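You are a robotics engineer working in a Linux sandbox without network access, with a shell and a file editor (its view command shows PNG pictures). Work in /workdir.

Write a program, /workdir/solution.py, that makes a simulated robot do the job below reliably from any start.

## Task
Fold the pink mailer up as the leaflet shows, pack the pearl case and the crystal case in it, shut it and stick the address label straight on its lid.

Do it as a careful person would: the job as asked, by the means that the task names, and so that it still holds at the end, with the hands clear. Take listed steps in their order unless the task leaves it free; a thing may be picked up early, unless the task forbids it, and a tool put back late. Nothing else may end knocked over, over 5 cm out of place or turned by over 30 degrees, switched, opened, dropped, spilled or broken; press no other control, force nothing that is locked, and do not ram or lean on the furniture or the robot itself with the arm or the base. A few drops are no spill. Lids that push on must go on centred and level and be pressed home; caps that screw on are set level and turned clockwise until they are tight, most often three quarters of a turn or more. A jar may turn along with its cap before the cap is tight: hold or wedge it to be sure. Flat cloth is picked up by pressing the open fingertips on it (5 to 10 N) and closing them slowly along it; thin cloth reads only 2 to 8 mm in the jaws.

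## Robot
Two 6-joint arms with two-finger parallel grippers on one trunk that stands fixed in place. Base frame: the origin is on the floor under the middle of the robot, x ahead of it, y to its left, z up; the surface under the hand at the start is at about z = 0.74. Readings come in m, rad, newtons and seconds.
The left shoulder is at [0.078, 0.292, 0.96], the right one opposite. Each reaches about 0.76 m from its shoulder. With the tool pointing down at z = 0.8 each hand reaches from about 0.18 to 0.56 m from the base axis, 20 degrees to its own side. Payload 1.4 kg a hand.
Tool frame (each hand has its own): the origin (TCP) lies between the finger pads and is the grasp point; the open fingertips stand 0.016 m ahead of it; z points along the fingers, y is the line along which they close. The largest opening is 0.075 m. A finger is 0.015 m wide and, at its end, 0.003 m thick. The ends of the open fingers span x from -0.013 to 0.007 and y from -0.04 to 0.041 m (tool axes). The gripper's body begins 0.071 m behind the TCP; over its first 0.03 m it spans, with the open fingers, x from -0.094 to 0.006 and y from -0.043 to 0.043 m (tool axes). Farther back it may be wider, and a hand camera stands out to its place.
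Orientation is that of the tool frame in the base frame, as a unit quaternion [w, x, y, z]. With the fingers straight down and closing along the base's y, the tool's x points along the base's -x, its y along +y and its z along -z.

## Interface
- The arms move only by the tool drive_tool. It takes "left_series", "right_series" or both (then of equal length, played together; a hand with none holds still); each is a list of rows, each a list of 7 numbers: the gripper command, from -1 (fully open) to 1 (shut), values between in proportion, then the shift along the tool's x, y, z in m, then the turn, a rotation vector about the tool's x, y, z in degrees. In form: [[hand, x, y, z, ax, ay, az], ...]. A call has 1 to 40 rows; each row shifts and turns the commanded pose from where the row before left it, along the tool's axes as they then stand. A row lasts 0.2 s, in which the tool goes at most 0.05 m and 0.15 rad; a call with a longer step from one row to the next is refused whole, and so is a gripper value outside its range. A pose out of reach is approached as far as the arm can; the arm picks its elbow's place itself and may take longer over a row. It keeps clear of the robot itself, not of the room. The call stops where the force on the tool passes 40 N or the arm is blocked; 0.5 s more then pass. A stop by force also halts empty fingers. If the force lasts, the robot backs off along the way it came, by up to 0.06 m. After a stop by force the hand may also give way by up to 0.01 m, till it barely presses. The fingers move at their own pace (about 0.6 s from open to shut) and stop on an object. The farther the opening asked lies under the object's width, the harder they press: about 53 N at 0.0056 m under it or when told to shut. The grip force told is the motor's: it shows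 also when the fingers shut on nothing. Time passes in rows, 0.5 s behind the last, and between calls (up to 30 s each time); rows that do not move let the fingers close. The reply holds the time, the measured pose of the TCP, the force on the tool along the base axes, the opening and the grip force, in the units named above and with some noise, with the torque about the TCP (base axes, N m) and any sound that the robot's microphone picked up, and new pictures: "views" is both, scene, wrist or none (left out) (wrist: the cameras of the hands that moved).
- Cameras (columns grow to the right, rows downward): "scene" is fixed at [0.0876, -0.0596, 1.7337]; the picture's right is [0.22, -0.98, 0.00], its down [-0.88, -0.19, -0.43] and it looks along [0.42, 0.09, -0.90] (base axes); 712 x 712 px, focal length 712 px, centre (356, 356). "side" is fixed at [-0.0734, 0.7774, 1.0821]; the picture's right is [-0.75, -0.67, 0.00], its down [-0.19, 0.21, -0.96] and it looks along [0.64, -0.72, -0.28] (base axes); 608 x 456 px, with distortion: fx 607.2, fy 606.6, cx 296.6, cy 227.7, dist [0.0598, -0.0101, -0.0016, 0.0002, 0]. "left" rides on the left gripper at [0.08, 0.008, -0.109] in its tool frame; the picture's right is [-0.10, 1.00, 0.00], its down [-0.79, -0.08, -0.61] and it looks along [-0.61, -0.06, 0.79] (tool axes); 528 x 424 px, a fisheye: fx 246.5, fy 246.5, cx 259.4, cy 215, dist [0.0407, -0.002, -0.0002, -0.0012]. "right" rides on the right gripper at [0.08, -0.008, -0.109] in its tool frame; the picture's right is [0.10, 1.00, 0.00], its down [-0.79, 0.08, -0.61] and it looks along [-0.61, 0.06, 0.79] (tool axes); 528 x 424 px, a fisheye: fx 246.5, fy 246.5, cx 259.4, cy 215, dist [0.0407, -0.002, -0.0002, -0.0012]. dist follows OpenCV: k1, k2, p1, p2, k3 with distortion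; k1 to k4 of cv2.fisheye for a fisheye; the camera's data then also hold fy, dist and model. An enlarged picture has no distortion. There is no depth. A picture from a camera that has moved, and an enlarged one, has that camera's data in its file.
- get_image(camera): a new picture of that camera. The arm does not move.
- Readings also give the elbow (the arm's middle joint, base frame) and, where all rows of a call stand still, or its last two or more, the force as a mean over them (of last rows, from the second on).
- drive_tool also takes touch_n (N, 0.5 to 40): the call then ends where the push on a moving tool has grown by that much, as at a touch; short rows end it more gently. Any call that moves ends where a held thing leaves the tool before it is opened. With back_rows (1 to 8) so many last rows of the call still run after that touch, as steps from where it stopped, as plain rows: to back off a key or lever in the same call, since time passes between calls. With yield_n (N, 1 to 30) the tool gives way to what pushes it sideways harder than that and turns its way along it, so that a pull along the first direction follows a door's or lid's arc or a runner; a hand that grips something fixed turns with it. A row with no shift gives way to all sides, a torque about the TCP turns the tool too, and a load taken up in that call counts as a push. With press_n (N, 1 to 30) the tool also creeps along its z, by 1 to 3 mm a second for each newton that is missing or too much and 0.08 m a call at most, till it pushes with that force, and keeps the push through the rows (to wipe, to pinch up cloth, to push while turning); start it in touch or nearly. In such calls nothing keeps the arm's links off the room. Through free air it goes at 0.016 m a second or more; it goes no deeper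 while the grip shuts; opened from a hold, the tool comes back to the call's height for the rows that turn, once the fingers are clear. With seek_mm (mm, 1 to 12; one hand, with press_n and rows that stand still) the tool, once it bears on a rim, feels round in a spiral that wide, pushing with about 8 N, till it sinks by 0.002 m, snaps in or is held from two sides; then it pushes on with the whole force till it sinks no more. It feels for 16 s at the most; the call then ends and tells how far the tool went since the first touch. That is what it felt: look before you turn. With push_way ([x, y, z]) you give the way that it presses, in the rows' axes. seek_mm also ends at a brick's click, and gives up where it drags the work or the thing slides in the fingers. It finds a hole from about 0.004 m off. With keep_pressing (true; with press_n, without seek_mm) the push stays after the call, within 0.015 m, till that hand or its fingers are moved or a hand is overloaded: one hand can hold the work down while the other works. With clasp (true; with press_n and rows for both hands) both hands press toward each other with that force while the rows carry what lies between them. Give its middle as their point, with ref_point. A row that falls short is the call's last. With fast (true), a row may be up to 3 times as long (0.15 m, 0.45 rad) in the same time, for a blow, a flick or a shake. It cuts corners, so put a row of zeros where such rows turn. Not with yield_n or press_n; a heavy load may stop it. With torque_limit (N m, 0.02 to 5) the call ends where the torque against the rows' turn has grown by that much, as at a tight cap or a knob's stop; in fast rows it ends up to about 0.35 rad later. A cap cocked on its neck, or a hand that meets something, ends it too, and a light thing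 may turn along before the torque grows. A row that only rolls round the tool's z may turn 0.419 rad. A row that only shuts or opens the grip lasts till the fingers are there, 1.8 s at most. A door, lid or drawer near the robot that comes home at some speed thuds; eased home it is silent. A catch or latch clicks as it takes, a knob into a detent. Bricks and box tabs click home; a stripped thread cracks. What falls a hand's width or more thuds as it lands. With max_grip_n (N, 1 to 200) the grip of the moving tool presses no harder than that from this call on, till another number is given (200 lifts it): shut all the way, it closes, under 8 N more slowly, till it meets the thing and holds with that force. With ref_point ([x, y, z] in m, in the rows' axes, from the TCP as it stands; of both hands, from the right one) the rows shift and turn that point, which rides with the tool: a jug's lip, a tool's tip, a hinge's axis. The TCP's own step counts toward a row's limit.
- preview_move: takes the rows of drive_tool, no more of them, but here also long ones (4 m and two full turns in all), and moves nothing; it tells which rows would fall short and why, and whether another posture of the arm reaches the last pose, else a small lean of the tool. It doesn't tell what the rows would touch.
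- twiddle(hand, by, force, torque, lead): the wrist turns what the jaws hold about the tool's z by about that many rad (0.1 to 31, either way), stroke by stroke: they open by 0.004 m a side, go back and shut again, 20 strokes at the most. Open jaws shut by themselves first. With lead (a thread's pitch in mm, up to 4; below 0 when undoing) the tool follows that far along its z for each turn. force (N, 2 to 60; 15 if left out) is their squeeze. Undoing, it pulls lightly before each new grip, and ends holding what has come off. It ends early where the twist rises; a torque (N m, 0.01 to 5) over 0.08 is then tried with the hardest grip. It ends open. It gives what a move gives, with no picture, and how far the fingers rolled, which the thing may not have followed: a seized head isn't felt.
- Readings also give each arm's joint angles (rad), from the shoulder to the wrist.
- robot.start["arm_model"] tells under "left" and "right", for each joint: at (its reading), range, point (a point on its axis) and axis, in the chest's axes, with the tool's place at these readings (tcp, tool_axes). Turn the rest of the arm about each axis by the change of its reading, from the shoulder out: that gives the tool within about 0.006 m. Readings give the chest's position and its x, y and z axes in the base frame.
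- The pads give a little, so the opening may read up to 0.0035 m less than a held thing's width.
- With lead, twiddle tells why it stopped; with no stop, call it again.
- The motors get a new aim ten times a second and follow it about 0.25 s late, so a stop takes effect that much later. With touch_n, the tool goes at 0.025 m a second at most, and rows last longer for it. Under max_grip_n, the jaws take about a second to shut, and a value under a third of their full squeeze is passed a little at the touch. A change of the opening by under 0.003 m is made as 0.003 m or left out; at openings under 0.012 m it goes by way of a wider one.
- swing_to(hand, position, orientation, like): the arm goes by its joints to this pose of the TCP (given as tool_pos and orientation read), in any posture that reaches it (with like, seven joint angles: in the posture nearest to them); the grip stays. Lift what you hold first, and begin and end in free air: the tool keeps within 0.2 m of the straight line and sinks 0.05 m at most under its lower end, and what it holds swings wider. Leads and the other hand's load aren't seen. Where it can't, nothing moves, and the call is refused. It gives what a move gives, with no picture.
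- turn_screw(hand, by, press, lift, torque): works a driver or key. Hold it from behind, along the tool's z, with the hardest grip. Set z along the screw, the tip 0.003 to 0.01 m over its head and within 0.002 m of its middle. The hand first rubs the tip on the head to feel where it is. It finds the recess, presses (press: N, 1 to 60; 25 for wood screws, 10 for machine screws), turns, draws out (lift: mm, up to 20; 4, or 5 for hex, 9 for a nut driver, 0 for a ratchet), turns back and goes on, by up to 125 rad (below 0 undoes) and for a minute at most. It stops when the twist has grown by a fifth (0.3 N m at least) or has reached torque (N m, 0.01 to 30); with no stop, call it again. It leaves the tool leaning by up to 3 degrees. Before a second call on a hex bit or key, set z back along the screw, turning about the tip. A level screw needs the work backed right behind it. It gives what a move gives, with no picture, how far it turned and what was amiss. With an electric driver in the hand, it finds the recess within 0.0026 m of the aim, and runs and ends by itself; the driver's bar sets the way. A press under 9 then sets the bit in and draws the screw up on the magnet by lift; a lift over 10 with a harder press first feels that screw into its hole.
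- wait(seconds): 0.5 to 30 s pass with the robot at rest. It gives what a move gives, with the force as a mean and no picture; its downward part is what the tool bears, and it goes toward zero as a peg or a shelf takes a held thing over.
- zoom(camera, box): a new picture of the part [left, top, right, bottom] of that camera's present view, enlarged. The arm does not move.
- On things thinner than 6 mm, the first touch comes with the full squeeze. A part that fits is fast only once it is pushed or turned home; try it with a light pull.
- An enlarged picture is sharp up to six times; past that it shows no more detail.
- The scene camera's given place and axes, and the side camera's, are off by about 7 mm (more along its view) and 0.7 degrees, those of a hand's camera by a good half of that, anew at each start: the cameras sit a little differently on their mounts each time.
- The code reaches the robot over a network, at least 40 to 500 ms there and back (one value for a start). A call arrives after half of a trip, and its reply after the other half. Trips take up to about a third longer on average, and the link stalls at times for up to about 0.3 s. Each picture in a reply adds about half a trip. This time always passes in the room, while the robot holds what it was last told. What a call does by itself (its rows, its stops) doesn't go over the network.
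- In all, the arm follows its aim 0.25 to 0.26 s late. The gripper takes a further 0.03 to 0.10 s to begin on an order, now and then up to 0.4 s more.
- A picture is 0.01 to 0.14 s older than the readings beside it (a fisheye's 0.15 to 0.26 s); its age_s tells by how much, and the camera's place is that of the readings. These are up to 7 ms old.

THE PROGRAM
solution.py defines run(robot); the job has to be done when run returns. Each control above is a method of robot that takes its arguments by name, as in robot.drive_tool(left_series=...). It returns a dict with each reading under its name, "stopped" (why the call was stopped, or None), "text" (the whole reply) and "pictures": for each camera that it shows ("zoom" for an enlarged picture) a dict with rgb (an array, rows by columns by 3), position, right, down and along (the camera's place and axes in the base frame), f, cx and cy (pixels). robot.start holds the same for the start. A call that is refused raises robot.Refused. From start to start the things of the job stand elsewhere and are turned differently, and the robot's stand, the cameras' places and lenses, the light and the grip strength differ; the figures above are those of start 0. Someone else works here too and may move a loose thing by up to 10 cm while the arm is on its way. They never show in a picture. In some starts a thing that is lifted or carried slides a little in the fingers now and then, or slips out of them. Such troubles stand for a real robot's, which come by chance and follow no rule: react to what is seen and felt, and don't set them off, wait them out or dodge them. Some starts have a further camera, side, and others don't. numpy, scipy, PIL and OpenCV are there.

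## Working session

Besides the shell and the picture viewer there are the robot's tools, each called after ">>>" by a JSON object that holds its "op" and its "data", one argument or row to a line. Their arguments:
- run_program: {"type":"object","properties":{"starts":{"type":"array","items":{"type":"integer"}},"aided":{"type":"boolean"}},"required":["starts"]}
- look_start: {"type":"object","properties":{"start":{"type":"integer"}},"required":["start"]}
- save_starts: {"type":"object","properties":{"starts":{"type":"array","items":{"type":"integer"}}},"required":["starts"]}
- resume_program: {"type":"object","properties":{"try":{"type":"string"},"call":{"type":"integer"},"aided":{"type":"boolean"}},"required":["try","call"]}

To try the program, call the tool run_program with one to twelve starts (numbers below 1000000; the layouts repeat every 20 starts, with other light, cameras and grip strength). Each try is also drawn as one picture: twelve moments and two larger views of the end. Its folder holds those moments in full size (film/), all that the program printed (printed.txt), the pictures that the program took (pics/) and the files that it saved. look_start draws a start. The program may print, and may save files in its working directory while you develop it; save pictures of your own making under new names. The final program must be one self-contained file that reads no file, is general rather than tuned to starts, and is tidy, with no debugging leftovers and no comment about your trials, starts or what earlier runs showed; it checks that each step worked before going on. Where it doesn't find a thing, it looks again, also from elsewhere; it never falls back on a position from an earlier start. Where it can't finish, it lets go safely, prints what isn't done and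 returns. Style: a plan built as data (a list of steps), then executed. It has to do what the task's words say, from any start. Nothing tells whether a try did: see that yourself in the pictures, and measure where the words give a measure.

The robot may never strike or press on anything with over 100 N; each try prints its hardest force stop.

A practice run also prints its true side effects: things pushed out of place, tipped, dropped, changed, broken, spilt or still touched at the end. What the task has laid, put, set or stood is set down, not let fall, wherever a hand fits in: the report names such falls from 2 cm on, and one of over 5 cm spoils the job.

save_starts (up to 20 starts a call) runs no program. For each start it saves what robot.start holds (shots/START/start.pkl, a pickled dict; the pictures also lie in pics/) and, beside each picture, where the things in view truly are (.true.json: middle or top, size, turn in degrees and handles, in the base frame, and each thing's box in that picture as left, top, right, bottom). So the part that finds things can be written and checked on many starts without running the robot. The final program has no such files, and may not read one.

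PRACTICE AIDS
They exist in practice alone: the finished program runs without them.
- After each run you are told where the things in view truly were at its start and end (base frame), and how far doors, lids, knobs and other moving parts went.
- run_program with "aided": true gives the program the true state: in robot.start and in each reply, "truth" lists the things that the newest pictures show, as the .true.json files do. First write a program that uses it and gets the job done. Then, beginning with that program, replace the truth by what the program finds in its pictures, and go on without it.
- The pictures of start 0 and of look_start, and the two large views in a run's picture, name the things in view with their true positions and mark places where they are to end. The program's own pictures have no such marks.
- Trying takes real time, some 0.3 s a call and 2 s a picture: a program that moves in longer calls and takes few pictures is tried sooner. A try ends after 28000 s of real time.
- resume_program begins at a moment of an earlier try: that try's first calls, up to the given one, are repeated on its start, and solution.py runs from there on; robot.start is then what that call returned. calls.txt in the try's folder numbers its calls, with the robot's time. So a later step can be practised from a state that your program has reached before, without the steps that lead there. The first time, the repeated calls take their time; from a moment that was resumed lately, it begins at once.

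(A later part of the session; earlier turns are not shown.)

```bash
cd /workdir/dev && ls -la && wc -l [a-s]_*.py && cat a_core.py b_rig.py
```

```text
total 516
drwxr-xr-x 4 agent agent   4096 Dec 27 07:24 .
drwxr-xr-x 9 agent agent   4096 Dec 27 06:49 ..
-rw-r--r-- 1 agent agent  11487 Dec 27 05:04 a_core.py
-rw-r--r-- 1 agent agent 237673 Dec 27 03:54 aims.pkl
-rwxr-xr-x 1 agent agent    238 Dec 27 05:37 ap
drwxr-xr-x 2 agent agent   4096 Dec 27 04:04 attic
-rw-r--r-- 1 agent agent   9385 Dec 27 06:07 b_rig.py
-rw-r--r-- 1 agent agent  18342 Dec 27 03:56 beam.pkl
-rwxr-xr-x 1 agent agent    845 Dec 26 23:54 bld
-rw-r--r-- 1 agent agent   6388 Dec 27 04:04 c_flat.py
-rw-r--r-- 1 agent agent   3226 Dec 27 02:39 clr.py
-rw-r--r-- 1 agent agent   6605 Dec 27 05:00 d_cal.py
-rwxr-xr-x 1 agent agent   3701 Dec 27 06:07 dry
-rwxr-xr-x 1 agent agent    192 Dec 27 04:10 dryall
-rw-r--r-- 1 agent agent   3202 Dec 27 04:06 e_card.py
-rw-r--r-- 1 agent agent    427 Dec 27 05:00 ed.py
-rw-r--r-- 1 agent agent    809 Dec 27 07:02 exp1.py
-rw-r--r-- 1 agent agent  20160 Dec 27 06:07 f_see.py
-rw-r--r-- 1 agent agent   4026 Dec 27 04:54 g_room.py
-rwxr-xr-x 1 agent agent    190 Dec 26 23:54 lg
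-rw-r--r-- 1 agent agent   1708 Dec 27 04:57 looks.py
-rw-r--r-- 1 agent agent  18503 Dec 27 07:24 m_moves.py
-rwxr-xr-x 1 agent agent   1079 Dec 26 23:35 mont
-rw-r--r-- 1 agent agent   5318 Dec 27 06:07 n_cases.py
-rw-r--r-- 1 agent agent    877 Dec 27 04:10 off.py
-rw-r--r-- 1 agent agent  30797 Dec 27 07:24 p_job.py
-rwxr-xr-x 1 agent agent   1806 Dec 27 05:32 sm
-rwxr-xr-x 1 agent agent    110 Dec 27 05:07 snap
drwxr-xr-x 4 agent agent   4096 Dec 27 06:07 snaps
-rw-r--r-- 1 agent agent   1299 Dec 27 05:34 t1.py
-rw-r--r-- 1 agent agent   1067 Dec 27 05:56 t2.py
-rw-r--r-- 1 agent agent    848 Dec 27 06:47 t3.py
-rw-r--r-- 1 agent agent    209 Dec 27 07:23 t4.py
-rw-r--r-- 1 agent agent    787 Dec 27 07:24 t5.py
-rw-r--r-- 1 agent agent   1003 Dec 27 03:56 t_bm.py
-rw-r--r-- 1 agent agent    857 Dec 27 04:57 t_fd.py
-rw-r--r-- 1 agent agent    729 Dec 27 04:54 t_tr.py
-rw-r--r-- 1 agent agent    350 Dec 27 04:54 t_v.py
-rw-r--r-- 1 agent agent   2315 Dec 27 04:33 x_exp.py
-rw-r--r-- 1 agent agent    153 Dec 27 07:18 x_f1.py
-rw-r--r-- 1 agent agent   2237 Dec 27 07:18 x_flip.py
-rw-r--r-- 1 agent agent    776 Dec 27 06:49 x_lock.py
-rw-r--r-- 1 agent agent     47 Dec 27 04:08 x_truth.py
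-rw-r--r-- 1 agent agent   6560 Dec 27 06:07 y_dev.py
   250 a_core.py
   181 b_rig.py
   123 c_flat.py
   130 d_cal.py
    66 e_card.py
   396 f_see.py
    75 g_room.py
   382 m_moves.py
   112 n_cases.py
   575 p_job.py
  2290 total
"""Fold the pink mailer, pack the two cases in it, shut it and label it."""
import re
from collections import namedtuple
from functools import cached_property
from itertools import chain, permutations, product

import cv2
import numpy as np
from scipy.ndimage import distance_transform_edt, map_coordinates
from scipy.optimize import least_squares
from scipy.spatial import ConvexHull, cKDTree
from scipy.spatial.transform import Rotation

HANDS = ('left', 'right')
OTHER = {'left': 'right', 'right': 'left'}
SIGN = {'left': 1, 'right': -1}             # each hand's side along the base's y
SIDE = {'left': -1, 'right': 1}             # and along the mailer's x
TABLE = 0.74
X, Y, UP = np.eye(3)
DOWN = np.diag([-1.0, 1.0, -1.0])
TIP = np.array([0.001, 0.0, 0.016])         # middle of the fingers' ends, tool frame
OPENING = 0.075
GIVE = (0.017, 0.04, 0.085, 0.137)          # sag of shoulder, elbow and wrist joints, rad per m of the hand's overhang
SERVO = 1 / np.array([300, 300, 300, 16, 16, 10])                   # how far a joint's reading gives, rad per N m
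FLEX = np.array([0.0017, 0.0017, 0.004, 0.0085, 0.0137, 0.0137])    # and how far it gives unread


class Trouble(Exception):
    """A step that could not be done."""


# ---------------------------------------------------------------- small geometry

def rot(vector):
    return cv2.Rodrigues(np.asarray(vector, float))[0]


def rotvec(matrix):
    return Rotation.from_matrix(matrix).as_rotvec()


def turn(axis, degrees):
    return rot(np.radians(degrees) * np.asarray(axis, float))


def unit(vector):
    vector = np.asarray(vector, float)
    return vector / (np.linalg.norm(vector, axis=-1, keepdims=True) + 1e-12)


def heading(degrees):
    return np.array([np.cos(np.radians(degrees)), np.sin(np.radians(degrees)), 0.0])


def wrap(degrees, period=360.0):
    return (degrees + period / 2) % period - period / 2


def stance(body, tilt=0.0, lean=0.0):
    """Fingers down with the gripper's body toward `body`, then its back end tilted toward `lean`."""
    return turn(heading(lean + 90), tilt) @ turn(UP, body) @ DOWN


def placed(pose):
    """Origin and axes of things that lie on the table at (x, y, turn in degrees)."""
    pose = np.asarray(pose, float)
    c, s = np.cos(np.radians(pose[..., 2])), np.sin(np.radians(pose[..., 2]))
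    axes = np.stack([c, -s, 0 * c, s, c, 0 * c, 0 * c, 0 * c, 0 * c + 1], -1).reshape(c.shape + (3, 3))
    return pose * [1, 1, 0] + TABLE * UP, axes


def in_room(pose, points):
    """Points of a thing's own frame in the base frame, for one pose of it or for many."""
    origin, axes = placed(pose)
    return origin[..., None, :] + np.asarray(points, float) @ np.swapaxes(axes, -1, -2)


def orthonormal(matrix):
    u, _, v = np.linalg.svd(matrix)
    return u @ v


# ---------------------------------------------------------------- arms

class Arm:
    """Closed-form kinematics of one arm, with the joint offsets found by calibration.

    A posture is (azimuth, upper arm's slope, forearm's slope, wrist's slope, side tilt, roll).
    """

    def __init__(self, model, chest):
        used = [0, 1, 3, 4, 5, 6]
        points = np.array(model['point'])[used] + chest
        axes = unit(np.array(model['axis'])[used])
        tool = orthonormal(np.array(model['tool_axes']).T)
        tcp = np.array(model['tcp']) + chest
        self.foot = np.r_[points[0, :2], points[1, 2]]
        wrist = points[5] + axes[5] * ((points[4] - points[5]) @ axes[5])
        self.lengths = np.linalg.norm(np.diff([self.foot, *points[1:4], wrist], axis=0), axis=1)
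        self.hand = tool.T @ (tcp + tool @ TIP - wrist)
        self.home = self.posture(tcp + tool @ TIP, tool)
        across = heading(np.degrees(self.home[0]) + 90)
        pitch = -np.sign(axes[1:4] @ across)
        slopes = np.diag([np.sign(axes[0, 2]), 0, 0, 0, 0, np.sign(axes[5] @ tool[:, 2])])
        slopes[1:4, 1:4] = np.tril(np.ones((3, 3))) * pitch
        tilted = turn(axes[4], 1.0) @ tool
        slopes[4, 4] = np.sign(self.posture(wrist + tilted @ self.hand, tilted)[4] - self.home[4])
        self.to_joints = np.linalg.inv(slopes)
        self.at = np.array(model['at'])[used]
        self.range = np.array(model['range'])[used]
        self.offsets, self.lean = np.zeros(6), np.eye(3)
        self.shift = np.zeros(3)            # what is left of the error at the place where the hand now works
        self.stated = self.mount = None     # the hand camera's place and axes in the tool frame: as given, as found

    def chain(self, posture):
        """Shoulder, elbow, wrist joint, wrist centre, fingertip, and the tool's axes."""
        g = np.asarray(posture, float)
        c, s = np.cos(g)[..., None], np.sin(g)[..., None]
        out = np.concatenate([c[..., 0, :], s[..., 0, :], 0 * c[..., 0, :]], -1)
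        across = np.cross(UP, out)
        points = [self.foot + self.lengths[0] * out]
        for i in (1, 2, 3):
            along = c[..., i, :] * out + s[..., i, :] * UP
            points.append(points[-1] + self.lengths[i] * along)
        z = c[..., 4, :] * along + s[..., 4, :] * across
        x0 = s[..., 3, :] * out - c[..., 3, :] * UP
        x = c[..., 5, :] * x0 + s[..., 5, :] * np.cross(z, x0)
        axes = np.stack([x, np.cross(z, x), z], -1)
        return points + [points[-1] + axes @ self.hand], axes

    def pose(self, posture):
        points, axes = self.chain(posture)
        return points[-1], axes

    def posture(self, tip, axes):
        """The posture for a fingertip pose; NaN where the arm is too short."""
        wrist = tip - axes @ self.hand - self.foot
        out = unit(wrist * [1, 1, 0])
        z = axes[..., 2]
        slope = np.arctan2(z[..., 2], (z * out).sum(-1))
        tilt = np.arcsin(np.clip((z * np.cross(UP, out)).sum(-1), -1, 1))
        x0 = np.sin(slope)[..., None] * out - np.cos(slope)[..., None] * UP
        roll = np.arctan2((axes[..., 0] * np.cross(z, x0)).sum(-1), (axes[..., 0] * x0).sum(-1))
        r0, upper, fore, link = self.lengths
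        r = (wrist * out).sum(-1) - r0 - link * np.cos(slope)
        h = wrist[..., 2] - link * np.sin(slope)
        d = np.hypot(r, h)
        with np.errstate(invalid='ignore'):
            first = np.arctan2(h, r) + np.arccos((upper ** 2 + d ** 2 - fore ** 2) / (2 * upper * d))
            second = np.arctan2(h, r) - np.arccos((fore ** 2 + d ** 2 - upper ** 2) / (2 * fore * d))
        return np.stack([np.arctan2(out[..., 1], out[..., 0]), first, second, slope, tilt, roll], -1)

    def margin(self, posture):
        """How far (rad) the joints are from their ends; negative if out of reach."""
        joints = self.at + (posture - self.home) @ self.to_joints.T
        room = np.minimum(joints - self.range[:, 0], self.range[:, 1] - joints)
        return np.nan_to_num(room, nan=-1.0).min(-1)

    def error(self, posture):
        """How far the true posture is from the one read: the offsets, and the sag under the hand's weight."""
        points, axes = self.chain(posture)
        centre = points[-1] + axes @ [-0.01, 0, -0.11]
        out = unit((points[0] - self.foot) * [1, 1, 0])
        pitch = np.cumsum([-give * ((centre - points[i]) * out).sum(-1) for i, give in enumerate(GIVE[:3])], 0)
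        side = GIVE[3] * np.cross(centre - points[3], -UP) * np.cross(unit(points[3] - points[2]), np.cross(UP, out))
        return self.offsets + np.stack([0 * pitch[0], *pitch, side.sum(-1), 0 * pitch[0]], -1)

    def pose_at(self, posture):
        """The true fingertip pose when this posture is read."""
        tip, axes = self.pose(posture + self.error(posture))
        return self.foot + self.shift + (tip - self.foot) @ self.lean.T, self.lean @ axes

    def read_at(self, tip, axes):
        """The posture that is read at this true fingertip pose."""
        posture = self.posture(self.foot + (tip - self.shift - self.foot) @ self.lean, self.lean.T @ axes)
        return posture - self.error(posture - self.error(posture))

    def give(self, posture, push, softness):
        """How far the posture gives when the fingertip pushes with this force and torque."""
        (tip, axes), (tips, turned) = self.pose(posture), self.pose(posture + 1e-5 * np.eye(6))
        slopes = np.c_[tips - tip, rotvec(turned @ axes.T)] / 1e-5
        to_posture = np.linalg.inv(self.to_joints)
        return to_posture @ (softness * (to_posture.T @ slopes @ push))

    def arc(self, begin, end, step=0.09):
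        """Fingertip poses on the way between two poses when all joints turn evenly."""
        begin, end = self.posture(*begin), self.posture(*end)
        count = int(np.nan_to_num(np.abs(end - begin).max()) / step) + 1
        return self.pose(begin + np.linspace(0, 1, count + 1)[1:, None] * (end - begin))


# ---------------------------------------------------------------- cameras

CELL = 0.005
GRID = np.stack(np.broadcast_arrays(np.arange(-0.1, 0.95, CELL)[:, None], np.arange(-0.75, 0.75, CELL), TABLE), -1)


class View:
    """A picture with its camera's pose and lens."""

    def __init__(self, picture):
        self.rgb = picture['rgb']
        self.size = np.array(self.rgb.shape[1::-1])
        self.position = np.array(picture['position'], float)
        self.axes = orthonormal(np.array([picture['right'], picture['down'], picture['along']], float).T)
        self.focal = np.array([picture['f'], picture.get('fy', picture['f'])], float)
        self.centre = np.array([picture['cx'], picture['cy']], float)
        self.model = picture.get('model')
        self.dist = picture.get('dist')
        self.doubt = 0.002 if self.model == 'fisheye' else 0.0005     # how far the camera may be from its place, m

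    @cached_property
    def colours(self):
        return Colours(self.rgb)

    def scale(self, points):
        """Pixels per m at these points."""
        return self.focal[0] / np.linalg.norm(points.mean(0) - self.position)

    def lens(self, local):
        """Pixels of points that are given in the camera's frame."""
        if self.model == 'fisheye':
            radius = np.hypot(local[..., 0], local[..., 1])
            angle = np.arctan2(radius, local[..., 2])
            bent = angle * (1 + sum(k * angle ** (2 * i + 2) for i, k in enumerate(self.dist)))
            flat = local[..., :2] * (bent / np.maximum(radius, 1e-9))[..., None]
        else:
            flat = local[..., :2] / np.maximum(local[..., 2:], 1e-3)
            if self.model:
                k1, k2, p1, p2, k3 = self.dist
                a, b = flat[..., 0], flat[..., 1]
                r2 = np.minimum(a * a + b * b, 1.5)
                gain = 1 + k1 * r2 + k2 * r2 ** 2 + k3 * r2 ** 3
                flat = np.stack([a * gain + 2 * p1 * a * b + p2 * (r2 + 2 * a * a),
                                 b * gain + p1 * (r2 + 2 * b * b) + 2 * p2 * a * b], -1)
        return flat * self.focal + self.centre

    def project(self, points):
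        return self.lens((np.asarray(points) - self.position) @ self.axes)

    def sample(self, image, pixels):
        flat = np.clip(pixels - 0.5, -9, 9999).astype(np.float32)
        return cv2.remap(image, flat[..., 0], flat[..., 1], cv2.INTER_LINEAR, borderValue=0)

    def inside(self, pixels, border=4):
        return ((pixels > border) & (pixels < self.size - border)).all(-1)

    def from_above(self, image, height=0.0):
        """An image of this view laid on the map's grid, this high over the table."""
        return self.sample(image, self.project(GRID + height * UP))


# ---------------------------------------------------------------- moving the arms

Aim = namedtuple('Aim', 'tip axes gap push rows', defaults=(None, None, None, None, 1))
FREE = np.zeros(6)


def push(force, lever=(0, 0, 0)):
    """Force and torque at the fingertips' middle for a force that acts this far from it."""
    return np.r_[force, np.cross(lever, force)]


def completed(aim, before):
    """The aim with all that it leaves open taken from the aim before it."""
    return Aim(*(old if new is None else new for old, new in zip(before, aim)))


class Rig:
    """Moves the fingertips through true poses, keeps track of the commands and takes the pictures."""

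    def __init__(self, robot):
        self.robot = robot
        self.reading, self.clicks = {}, 0
        self.note(robot.start)
        chest = np.array([0.0, 0.0, robot.start['chest position'][2]])
        self.arms = {h: Arm(robot.start['arm_model'][h], chest) for h in HANDS}
        self.lenses = {name: View(picture) for name, picture in robot.start['pictures'].items()}
        self.fixed = {}     # a fixed camera's true place, and the turn that its given axes are off by
        self.aim, self.command, self.trim, self.adrift = {}, {}, {}, set()
        for h, arm in self.arms.items():
            view, (tip, axes) = self.lenses[h], self.read(h)
            arm.stated = arm.mount = (axes.T @ (view.position - tip), axes.T @ view.axes)
            self.restart(h, self.gap(h))

    def note(self, reply):
        self.reading.update({k: v for k, v in reply.items() if k != 'pictures'})
        self.clicks += sum(line.count('click') for line in reply.get('text', '').splitlines() if line.startswith('heard'))
        return reply

    def call(self, control, **arguments):
        try:
            return self.note(getattr(self.robot, control)(**arguments))
        except self.robot.Refused as refusal:
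            for hand in HANDS:
                self.restart(hand, self.aim[hand].gap)
            raise Trouble(f'{control} was refused: {refusal}') from None

    def restart(self, hand, gap):
        """Take the hand's present pose as its aim, as the robot does after a stop."""
        self.command[hand], self.trim[hand] = self.read(hand), np.zeros(6)
        self.aim[hand] = Aim(*self.where(hand), gap, FREE)
        self.adrift.add(hand)

    def read(self, hand):
        w, x, y, z = self.reading[hand + '_orientation']
        axes = Rotation.from_quat([x, y, z, w]).as_matrix()
        return np.array(self.reading[hand + '_tool_pos']) + axes @ TIP, axes

    def posture(self, hand):
        return self.arms[hand].posture(*self.read(hand))

    def where(self, hand):
        return self.arms[hand].pose_at(self.posture(hand))

    def gap(self, hand):
        return self.reading[hand + '_finger_gap']

    def force(self, hand):
        return np.array(self.reading[hand + '_ft_force'])

    def sweep(self, frames, step, swing):
        """One aim a row for each hand that the frames name."""
        now = {h: self.aim[h] for h in HANDS if any(h in frame for frame in frames)}
        tracks = {h: [] for h in now}
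        for frame in frames:
            goals = {h: completed(frame.get(h, Aim()), now[h]) for h in now}
            legs = {h: (goal.tip - now[h].tip, rotvec(goal.axes @ now[h].axes.T), goal.push - now[h].push)
                    for h, goal in goals.items()}
            needs = [np.linalg.norm(part) / most - 1e-6 for leg in legs.values() for part, most in zip(leg, (step, swing, 6))]
            count = int(np.ceil(max(needs + [goal.rows for goal in goals.values()])))
            for h, (shift, spin, rise) in legs.items():
                tracks[h] += [Aim(now[h].tip + shift * t, rot(spin * t) @ now[h].axes, goals[h].gap, now[h].push + rise * t)
                              for t in np.arange(1, count + 1) / count]
            now = goals
        return tracks

    def play(self, ways, step=0.03, swing=0.11, rest=0, carrying=False, **options):
        """Lead each hand through its list of aims, all in step. Returns why they stopped early, if they did."""
        frames = [{h: way[i] for h, way in ways.items() if i < len(way)} for i in range(max(map(len, ways.values())))]
        tracks = self.sweep(frames + [{}] * rest, step, swing)
        for h, track in tracks.items():
            postures = self.arms[h].read_at(np.array([t.tip for t in track]), np.array([t.axes for t in track]))
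            if self.arms[h].margin(postures).min() < 0.004:
                raise Trouble(f'a pose lies out of the {h} arm\'s reach')
        while any(tracks.values()):
            before = dict(self.aim)
            series = {h + '_series': self.rows(h, track[:40]) for h, track in tracks.items()}
            reply = self.call('drive_tool', **series, **options)
            stop = reply['stopped'] or ('approached as far as' in reply['text'] and 'it fell short')
            if not stop:
                tracks = {h: track[40:] for h, track in tracks.items()}
                continue
            for h in HANDS if reply['stopped'] else [h for h in tracks if h + ' hand out of reach' in reply['text']]:
                self.restart(h, self.aim[h].gap)
            row = re.search(r'stopped in row (\d+)', reply['text'])
            if carrying or not row or 'held thing left' not in reply['text']:
                return stop
            ahead = {h: [before[h]] + tracks.get(h, [before[h]] * max(map(len, tracks.values()))) for h in HANDS}
            tracks = self.sweep([dict(zip(HANDS, pair)) for pair in zip(*ahead.values())][int(row[1]) - 1:], 0.04, 0.12)
        return None

    def settle(self, hand):
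        """Make up for what the joints' friction leaves of the last move."""
        for _ in range(3):
            if np.linalg.norm(self.where(hand)[0] - self.aim[hand].tip) > 0.0006:
                lag = self.arms[hand].read_at(*self.aim[hand][:2]) - self.posture(hand)
                self.trim[hand] = np.clip(self.trim[hand] + lag, -0.04, 0.04)
                self.play({hand: [Aim()]}, rest=2)

    def correct(self, hand, error):
        """Take it that the hand is this far from where it was thought to be."""
        self.arms[hand].shift = self.arms[hand].shift + error
        self.aim[hand] = self.aim[hand]._replace(tip=self.aim[hand].tip + error)

    def travel(self, ways, **options):
        """Swing hands through free air along their lists of aims."""
        self.trim.update({h: np.zeros(6) for h in ways})
        stop = self.play(ways, step=0.04, swing=0.12, **options)
        if stop:
            raise Trouble(f'a hand was held up on its way: {stop}')
        for h in self.adrift & set(ways):
            self.anchor(h)

    def direct(self, hand, goal):
        """The aims that lead to a goal with all joints turning evenly."""
        return [Aim(*pose, goal.gap, FREE) for pose in zip(*self.arms[hand].arc(self.aim[hand][:2], goal[:2]))]

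    def anchor(self, hand):
        """Give the hand its present command anew as an absolute pose, since a stop leaves it unknown."""
        tip, axes = self.command[hand]
        x, y, z, w = Rotation.from_matrix(axes).as_quat().tolist()
        self.call('swing_to', hand=hand, position=(tip - axes @ TIP).tolist(), orientation=[w, x, y, z],
                  like=list(self.reading[hand + '_joint angles']))
        self.adrift.discard(hand)

    def rows(self, hand, track):
        arm, rows = self.arms[hand], []
        for aim in track:
            posture = arm.read_at(aim.tip, aim.axes)
            tip, axes = arm.pose(posture + self.trim[hand] + arm.give(posture, aim.push, SERVO + FLEX))
            old_tip, old_axes = self.command[hand]
            shift = old_axes.T @ (tip - axes @ TIP - old_tip + old_axes @ TIP)
            grip = np.clip(1 - 2 * aim.gap / OPENING, -1, 1)
            rows.append([float(v) for v in (grip, *shift, *np.degrees(rotvec(old_axes.T @ axes)))])
            self.command[hand], self.aim[hand] = (tip, axes), aim
        return rows

    def camera(self, name):
        """A camera's true place, its true axes and the axes that the robot gives for it."""
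        if name in HANDS:
            arm, (tip, axes) = self.arms[name], self.where(name)
            return tip + axes @ arm.mount[0], axes @ arm.mount[1], self.read(name)[1] @ arm.stated[1]
        lens = self.lenses[name]
        position, error = self.fixed.get(name, (lens.position, np.eye(3)))
        return position, error @ lens.axes, lens.axes

    def see(self, name, points=None, border=10):
        """A new view of a camera, put where the camera truly is; with points, enlarged round them. None if they are out of it."""
        if points is None:
            picture = self.call('get_image', camera=name)['pictures'][name]
        else:
            lens, (position, axes, _) = self.lenses[name], self.camera(name)
            pixels = lens.lens((np.reshape(points, (-1, 3)) - position) @ axes)
            low, high = np.maximum(pixels.min(0) - border, 0), np.minimum(pixels.max(0) + border, lens.size)
            if (high - low).min() < border:
                return None
            picture = self.call('zoom', camera=name, box=[int(v) for v in (*low, *high)])['pictures']['zoom']
        view, (position, axes, given) = View(picture), self.camera(name)
        view.position, view.axes = position, axes @ given.T @ view.axes
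        return view
```

```bash
cd /workdir/dev && cat m_moves.py
```

```text
# ---------------------------------------------------------------- moves, as data in a thing's own frame

Move = namedtuple('Move', 'verb hand aims options')
NONE = np.zeros(3)


def aim(point, axes, gap=0.0, finger=NONE, force=NONE, rows=1):
    """An aim given in mm. With `finger`, the point is for the fingertip on that side; `force` is what it pushes with."""
    offset = axes[:, 1] * np.sign(axes[:, 1] @ finger) * gap / 2000
    return Aim(np.asarray(point) / 1000 - offset, axes, gap / 1000, push(force, offset), rows)


def pointing(body, tilt=0.0, lean=0.0):
    """A stance in the mailer's frame; its directions are counted from the mailer's y, toward its left."""
    return stance(body + 90, tilt, lean + 90)


def approach(hand, goal, by='mailer'):
    """Through free air, round whatever is in the way; from there the hand's camera checks where this thing is."""
    return Move('approach', hand, [goal], {'by': by})


def go(hand, *aims, **options):
    """Straight from aim to aim."""
    return Move('go', hand, aims, options)


def leave(hand, *aims, **options):
    """Like go; then the hand is free and returns to its lookout."""
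    return Move('leave', hand, aims, options)


def spare(hand, *aims):
    """Aims that are not gone to, but for which there has to be room."""
    return Move('spare', hand, aims, {})


def held(hand, name, width):
    """The fingers should now have a thing of this width (mm) between them."""
    return Move('held', hand, (), {'name': name, 'width': width / 1000})


def hold(seconds=7):
    """A crease takes its set while it is held."""
    return Move('hold', None, (), {'seconds': seconds})


def look(**bent):
    """Find the mailer anew; the keywords tell which creases should have changed, and to what."""
    return Move('look', None, (), {'bent': {name.replace('_', ' '): angle for name, angle in bent.items()}})


def crease(name, along):
    """A point of a flat flap's crease, the way the flap runs from there, and its length."""
    _, start, way, outline = PANELS[name]
    out = np.array([*way, 0.0])
    point = np.array([*start, 1.6]) + np.abs(np.cross(out, UP)) * along
    return point, out, ((np.array(outline) - start) @ way).max()


def if_small(deviation, most):
    """A felt deviation, or none if it is too large to be one, as when the moves are only rehearsed."""
    return deviation * (abs(deviation) < most)


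def rest_angle(held):
    """Where a crease springs back to after it was held at this angle."""
    return 0.65 * (held - 12)


# ---------------------------------------------------------------- folding the tray

def flip(job, hand, name, along, body, most):
    """Lift a flat flap: one fingertip bears on the card inside the crease, the other on the flap's edge, and the hand rolls."""
    hinge, out, length = crease(name, along)
    press, squeezed = 16, 0.03

    def axes(angle):
        return turn(np.cross(out, UP), angle) @ pointing(body)

    def heel(height, force=0, rows=1):
        return aim(hinge + out * (length + 2.5) + (height - 1.6) * UP, axes(-2), length + 16.5, out, rows=rows)._replace(push=push(-force * UP))

    def toe(angle, force, opened=0, height=0, rows=1):
        span = inset * np.cos(np.radians(angle)) + np.sqrt(length ** 2 - (inset * np.sin(np.radians(angle))) ** 2) - angle / 30
        one = aim(spot + height * UP, axes(angle), span + opened, -out, -force * UP, rows)
        return one if opened else one._replace(gap=squeezed)

    inset, spot = 10, hinge - 14 * out
    yield spare(hand, toe(most + 2, 0, 1))
    yield approach(hand, heel(60))
    yield go(hand, heel(4), rest=2, settle=True)
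    yield go(hand, heel(0, rows=2), heel(0, press), rest=1)
    yield go(hand, Aim(gap=squeezed), rest=6, max_grip_n=7)
    inset += if_small(1000 * job.rig.gap(hand) - length - inset, 18)
    spot = hinge + out * (if_small((1000 * job.fingertip(hand) - hinge) @ out - (length - inset) / 2, 9) - inset)
    yield go(hand, *[toe(a, press) for a in (-1.5, 0, *np.linspace(2, most, most // 3))], rest=1)
    yield hold(5)
    yield go(hand, toe(most / 2, 0.6 * press), swing=0.08)
    yield leave(hand, toe(most / 2, 0, 10, 3, 3), toe(most / 2, 0, 10, 60), max_grip_n=200)


def sweep(job, hand, name, along, body, lean, gap, last, pin_at, pin_axes, force):
    """Get under a lifted flap and lay it over while the other hand pins the base: with the shut fingers, or with one finger's pad."""
    hinge, out, length = crease(name, along)
    axes, steep, thick = turn(np.cross(out, UP), -lean) @ pointing(body), (90 if gap else 101) - lean, 0.8 if gap else 2.5
    first, rest, helper = np.clip(job.angles[name], 6, 90), rest_angle(last), OTHER[hand]

    def way(angle):
        return out * np.cos(np.radians(angle)) + UP * np.sin(np.radians(angle))

    def at(angle, off=0, force=0, height=0, rows=1):
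        edge, face = hinge - PIVOT * UP + length * way(angle), max(angle, steep)
        depth = np.interp(angle, [35, 70], [min(length * way(first)[2] - gap / 25, 12), 12])
        return aim(edge - depth * way(face) - (thick + off) * way(face + 90) + height * UP, axes, gap, out, force * way(face + 90), rows)

    def pin(height, force=0, rows=1):
        return aim((*pin_at, height), pin_axes, force=-force * UP, rows=rows)

    yield approach(hand, at(first, 6, 0, 50))
    yield approach(helper, pin(85))
    yield go(helper, pin(6), pin(1.6, rows=2), pin(1.6, 14), rest=1)
    yield go(hand, at(first, 6), rest=1)
    yield go(hand, at(first, 0, force, rows=3), *[at(a, 0, force) for a in (*np.arange(first + 5, last, 5), last)], rest=2)
    yield hold()
    yield go(hand, *[at(a, 2) for a in np.linspace(last, rest - 5, 7)], at(rest - 5, 8), at(rest - 5, 10, 0, 55), rest=1)
    yield leave(helper, pin(1.6), pin(90))
    yield leave(hand)


def front_grip(job, hand, gap, height=0, force=0, rows=1):
    """An aim on the raised front wall, near this hand's end of it."""
    side, wall = SIDE[hand], np.clip(job.angles['front'], 80, 92)
    axes = turn(X, 90 - wall) @ pointing(side * 90, 32, -side * 90)
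    return aim(on_panel('front', (side * 42, -76.6 - height, PIVOT), {'front': wall}), axes, gap, force=-force * UP, rows=rows)


def take_front(job, hand):
    yield approach(hand, front_grip(job, hand, 32, 55))
    yield go(hand, front_grip(job, hand, 32), rest=1)
    yield go(hand, front_grip(job, hand, 0), rest=2, max_grip_n=30)
    yield go(hand, front_grip(job, hand, 0, force=4))


def release_front(job, hand):
    yield leave(hand, Aim(push=FREE), Aim(gap=0.024, rows=3), front_grip(job, hand, 24, 70))


def round_corner(hand, corner, inward, angle, off=0, force=0, rise=0, rows=1):
    """An aim that leads a flap round its upright crease at `corner` with one finger, the other one behind its wall."""
    side, c, s = SIDE[hand], np.cos(np.radians(angle)), np.sin(np.radians(angle))
    normal = -side * s * X + c * inward
    point = corner + side * (30 * c + 6) * X + (30 * s - 4 * np.clip(3 * c, 0, 1)) * inward + rise * UP - (1 + off) * normal
    gap = min(60, (point - corner) @ inward + 1.3 + np.interp(angle, [90, 135], [14, 0])) if angle > 60 else 45
    return aim(point, pointing(side * 90, 38, -side * 90), gap, inward, force * normal, rows)


def fold_front_ear(job, hand):
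    def at(*how, **more):
        return round_corner(hand, np.array([SIDE[hand] * 89.4, -54, 23]), Y, *how, **more)

    yield from take_front(job, OTHER[hand])
    yield approach(hand, at(0, 10, rise=55))
    yield go(hand, at(0, 10), rest=1)
    yield go(hand, *[at(a, 0, np.interp(a, [0, 110, 135], [0.4, 1, 0])) for a in range(0, 136, 9)], rest=1)
    yield go(hand, at(150, rows=2), at(163, rows=2)._replace(gap=0.012), rest=2)
    yield hold()
    yield go(hand, *[at(a, 1, rows=2) for a in (150, 130, 110, 95)], at(92, 6), at(92, 6, rise=50), rest=1)
    yield from release_front(job, OTHER[hand])
    yield leave(hand)


def ear_grip(wall, lean, gap, force=0, height=0, out=0, rows=1):
    """An aim on the right back ear, by which the right hand turns the back wall; `out` swings the ear outward."""
    point = on_panel('right back ear', (110.4, 78, PIVOT), {'back': wall, 'right back ear': 90 - out})
    return aim(point + height * UP, turn(UP, out) @ pointing(0, lean, 180), gap, force=-force * UP, rows=rows)


def turn_back(first, last):
    yield approach('right', ear_grip(first, -8, 26, height=50))
    yield go('right', ear_grip(first, -8, 26), rest=1, settle=True)
    yield go('right', ear_grip(first, -8, 0), rest=3, max_grip_n=200)
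    yield go('right', *[ear_grip(a, a - first - 8, 0, 3) for a in np.linspace(first, last, 13)], rest=2)


def lift_back(job):
    """The first part of the back wall's way. The left hand keeps its hold, for the lid's weight might tip the blank."""
    first = job.angles['back']
    if 'left' not in job.busy:
        yield from take_front(job, 'left')
        yield look()
    yield from turn_back(first, 66)
    yield hold()
    yield go('right', *[ear_grip(a, a - first - 8, 0, 1) for a in np.linspace(66, 35, 5)], rest=1)
    yield leave('right', ear_grip(35, 27 - first, 20, rows=3), ear_grip(35, 27 - first, 20, height=60))


def roll_side(job, hand):
    """Raise a side wall, roll its inner wall over the ears and press the tabs home."""
    side = SIDE[hand]

    def under(outer, top, inner, along, off):
        angles = np.radians(np.cumsum([outer, top, inner]))
        ways = np.c_[np.cos(angles), np.sin(angles)]
        return (92, PIVOT) + np.array([54.6, 5.8, along]) @ ways + off * ways[2, ::-1] * (1, -1)

    def rolling(point, tilt, gap):
        axes = turn(Y, side * tilt) @ pointing(0, np.interp(tilt, [45, 62], [32, 20]), 180)
        return aim((side * point[0], 0, point[1]), axes, gap, -side * X)

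    def pressing(spin, lean, tilt, gap, x, y, z, force=0):
        return aim((side * x + slid, y, z), turn(Y, side * tilt) @ pointing(side * spin, lean, 180), gap, side * X + Y, -force * UP)

    def roll(*stations, rest=1, **options):
        return go(hand, *[rolling(*s) for s in stations], step=0.007, swing=0.07, rest=rest, **options)

    def press(*stations, rest=1):
        return go(hand, *[pressing(*s) for s in stations], step=0.005, swing=0.06, rest=rest)

    yield approach(hand, rolling((212, 70), 45, 0))
    yield roll(((210, 7), 45, 0))
    yield roll(((196, 8), 45, 0), ((192, 22), 45, 0), ((185, 36), 45, 0), (under(22, 11, 31, 40, 2), 45, 20),
               (under(37, 17, 36, 38, 2), 45, 50), (under(55, 30, 40, 36, 1), 45, 50), ((76, 77), 45, 52))
    yield roll(((66, 62), 45, 44))
    yield roll(((64, 46), 36, 38), ((64, 38), 28, 34))
    yield roll(((70, 30), 14, 24))
    yield roll(((78, 28), 4, 15))
    yield roll(((85, 26), 0, 7), rest=3, max_grip_n=12)
    yield hold()
    slid = if_small(1000 * job.fingertip(hand)[0] - side * 88, 9)
    yield press((0, 32, 0, 14, 92.8, 0, 26), (0, 32, 0, 14, 92.8, 0, 42))
    yield press((20, 32, 3, 20, 95, 2, 46), (40, 30, 8, 30, 96, 8, 51))
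    yield press((55, 28, 14, 40, 94.5, 16, 55), (70, 28, 22, 48, 93, 24, 57))
    for spin in (84, 87, 82, 90):   # the far fingertip climbs the wall's top, the near one swings the tabs out over their slots
        yield press((79, 28, 30, 50, 91, 30, 58.5, 0.5), (84, 28, 30, 50, 86, 31, 59.5, 1), (84, 28, 30, 50, 86, 31, 59.5, 4))
        yield press((80, 27, 14, 54, 87.5, 32, 59, 4), (78, 27, 3, 58, 88, 32, 59, 4), rest=2)
        yield press((spin - 4, 27, -4, 58, 88, 32, 59, 4), (spin, 27, -7, 58, 88, 32, 59, 4), rest=2)
        for force in (10, 15, 20):
            yield press((spin, 27, -7, 58, 88, 32, 58, force), rest=2)
            if latched(job, hand):
                yield press((spin, 27, -7, 58, 88, 32, 59, 2), (77, 27, -4, 58, 87, 32, 58))
                return (yield leave(hand, pressing(74, 27, 0, 58, 85, 32, 100), step=0.005))
        yield press((spin, 27, -7, 58, 88, 32, 59, 4), (80, 27, 14, 54, 87.5, 32, 59, 4))
    yield leave(hand, pressing(80, 27, 14, 54, 85, 32, 100), step=0.005)


def latched(job, hand):
    """Whether a side wall's two tabs have been heard to click home."""
    return job.rig.clicks >= 2 + 2 * HANDS.index(hand)


def lock_left(job):
    """Stand the back wall up and keep it there till the left side wall has caught its ear."""
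    first = np.clip(job.angles['back'], 25, 85)
    lean = 91 - first - 8
    if 'left' not in job.busy:
        yield from take_front(job, 'left')
        yield look()
    yield from turn_back(first, 91)
    yield go('right', ear_grip(91, lean, 0, 6))
    yield from release_front(job, 'left')
    yield go('right', *[ear_grip(91, lean, 0, 6, out=a) for a in (9, 18, 27)], rest=1)
    yield look(back=91, right_back_ear=63)
    for _ in range(3):
        if not latched(job, 'left'):
            yield from roll_side(job, 'left')
    yield go('right', *[ear_grip(91, lean, 0, 3, out=a) for a in (18, 9, 0, -8)], rest=1)
    last = ear_grip(91, lean, 16, out=-8, rows=3)
    yield leave('right', last, Aim(last.tip - 0.07 * last.axes[:, 2] + 0.03 * UP))


def on_ridge(height, force=0, rows=1):
    """An aim for the left hand on the locked left wall, where it pins the tray."""
    return aim((-89.3 - 0.7 * max(height - 62, 0), 0, height), turn(Y, -35) @ pointing(0), force=-force * UP, rows=rows)


def lock_right(job):
    def pin(height, force=0, rows=1):
        return aim((-74.7, 0, 58.1 + height), turn(Y, -62) @ pointing(-90), 40, force=-force * UP, rows=rows)

    def ears(x, height):
        return aim((x, 0, height), pointing(-90, 20, 180), 44)

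    if job.angles['right outer'] < 20:      # an ear that stands out would stop the wall
        yield approach('right', ears(116, 70))
        yield go('right', ears(116, 22), ears(100, 22), ears(86, 22), rest=2)
        yield leave('right', ears(108, 22), ears(116, 70))
    yield approach('left', pin(35))
    yield go('left', pin(4), pin(0, rows=2), pin(0, 10), rest=1)
    yield from roll_side(job, 'right')
    yield leave('left', pin(0), pin(80))


# ---------------------------------------------------------------- folding the lid and shutting it

def fold_wing(job, hand, tight=23):
    side, helper = SIDE[hand], OTHER[hand]
    axes = pointing(-side * 90, 38, side * 90)

    def lid(gap, back, rows=1):
        return aim(np.array([-side * 45, 53.4, 128]) - back * axes[:, 2], axes, gap, rows=rows)

    def at(*how, **more):
        return round_corner(hand, np.array([side * 82.4, 53.4, 122]), -Y, *how, **more)

    yield approach(helper, lid(36, 105))
    yield go(helper, lid(36, 0), rest=1, settle=True)
    yield go(helper, lid(0, 0), rest=2, max_grip_n=30)
    yield approach(hand, at(0, 10, rise=50))
    yield go(hand, at(0, 10), rest=1)
    yield go(hand, *[at(a, 0, np.interp(a, [0, 110, 135], [0.3, 1.5, 0])) for a in range(0, 136, 9)], rest=1)
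    yield go(hand, aim((side * 40, 54.2, 122), at(0).axes, tight, Y, rows=4), rest=2)
    yield hold()
    yield leave(hand, *[at(a, 1, rows=2) for a in (135, 120, 105, 92, 82)], at(78, 6), at(78, 6, rise=45))
    yield leave(helper, lid(30, 0, 3), lid(30, 105))


def pin_ridge():
    yield approach('left', on_ridge(100))
    yield go('left', on_ridge(62), rest=1, settle=True)
    yield go('left', on_ridge(57.5, rows=2), on_ridge(57.5, 18), rest=1)


def fold_tuck(job):
    """Pinch the tuck flap down to its crease and turn it while the lid leans back."""
    def at(lid, tuck, gap, along=9, aside=0, rows=1):
        point = on_panel('tuck', (25 + aside, 207.3 + along, PIVOT), {'back': 89.4, 'lid': lid, 'tuck': tuck})
        return aim(point, turn(X, lid + tuck) @ pointing(90, 20, -90), gap, rows=rows)

    lid, tuck = job.angles['lid'], job.angles['tuck']
    yield from pin_ridge()
    yield approach('right', at(lid, tuck, 36, 20, 95))
    yield go('right', at(lid, tuck, 36, 20), at(lid, tuck, 36), rest=1, settle=True)
    yield go('right', at(lid, tuck, 0), rest=2, max_grip_n=40)
    yield go('right', *[at(*stage) for stage in np.linspace((lid, tuck, 0, 9), (-30, 106, 0, 5), 18)], rest=1)
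    yield hold()
    yield leave('right', *[at(*stage) for stage in np.linspace((-30, 106, 0, 5), (-9, 58, 0, 5), 6)],
                at(-9, 58, 24, 5, rows=3), at(-9, 58, 24, 40, 20), at(-9, 58, 24, 45, 100))
    yield leave('left', on_ridge(57.5), on_ridge(120))


def shut(job):
    """Bring the lid down with the far fingertip while the near one curls the tuck flap in behind the front wall."""
    def on(panel, along, lid, tuck=0):
        return on_panel(panel, (25, PANELS[panel][1][1] + along, 0), {'back': 91, 'lid': lid, 'tuck': tuck})

    def spanning(lid, along, near, force=NONE, rows=1):
        far = on('lid', along, lid)
        span = far - near
        bearing = 110 * np.radians(0.5 * lid + 10) * (lid > 0) / along * turn(X, lid) @ -Y
        axes = turn(X, np.degrees(np.arctan2(span[2], span[1]))) @ pointing(90, 10, -90)
        return aim((far + near) / 2 + UP, axes, min(np.linalg.norm(span), 75), rows=rows)._replace(
            push=push(bearing, span / 2000) + push(force, -span / 2000))

    def both(lid, tuck, along, out):
        return spanning(lid, along, on('tuck', out, lid, tuck), 87 * np.radians(max(tuck - 62, 0)) / out * turn(X, lid + tuck) @ -Y)

    def one(lid, along, lean=0, gap=75, rows=1):
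        return spanning(lid, along, on('lid', along, lid) - gap * (turn(X, lean) @ Y), rows=rows)

    def slowly(*aims, step=0.004):
        return go('right', *aims, step=step, rest=2)

    begin, end = one(min(job.angles['lid'], 0) - 8, 85), one(90, 80)
    yield from pin_ridge()
    yield approach('right', begin._replace(tip=begin.tip + (0.11, 0, 0.035)))
    yield slowly(begin._replace(tip=begin.tip + 0.035 * UP), begin, step=0.03)
    yield slowly(*[one(a, np.interp(a, [-15, 45], [80, 72]), np.interp(a, [0, 45], [0, -18])) for a in range(-15, 46, 5)], step=0.01)
    yield slowly(one(45, 72, -18, 54, 3), both(45, 62, 70, 35), step=0.006)
    yield slowly(*[both(*stage) for stage in np.linspace((45, 62, 70, 35), (47, 120, 67, 33), 11)[1:]], step=0.006)
    yield slowly(both(60, 117, 67, 31))
    yield slowly(both(66, 115, 67, 30))
    yield slowly(both(75, 112, 67, 28))
    yield slowly(one(76, 68, 25, 36), one(76, 68, 8, 36))
    yield slowly(one(77, 70, 5, 50), one(78, 76, 3, 72))
    yield slowly(one(85, 80), end)
    for force in (3, 6):
        yield slowly(end._replace(push=push(-force * UP, 0.0375 * Y)))
    yield leave('right', end._replace(push=FREE), Aim(end.tip + 0.07 * UP), step=0.01)
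    yield leave('left', on_ridge(57.5), on_ridge(120))
```

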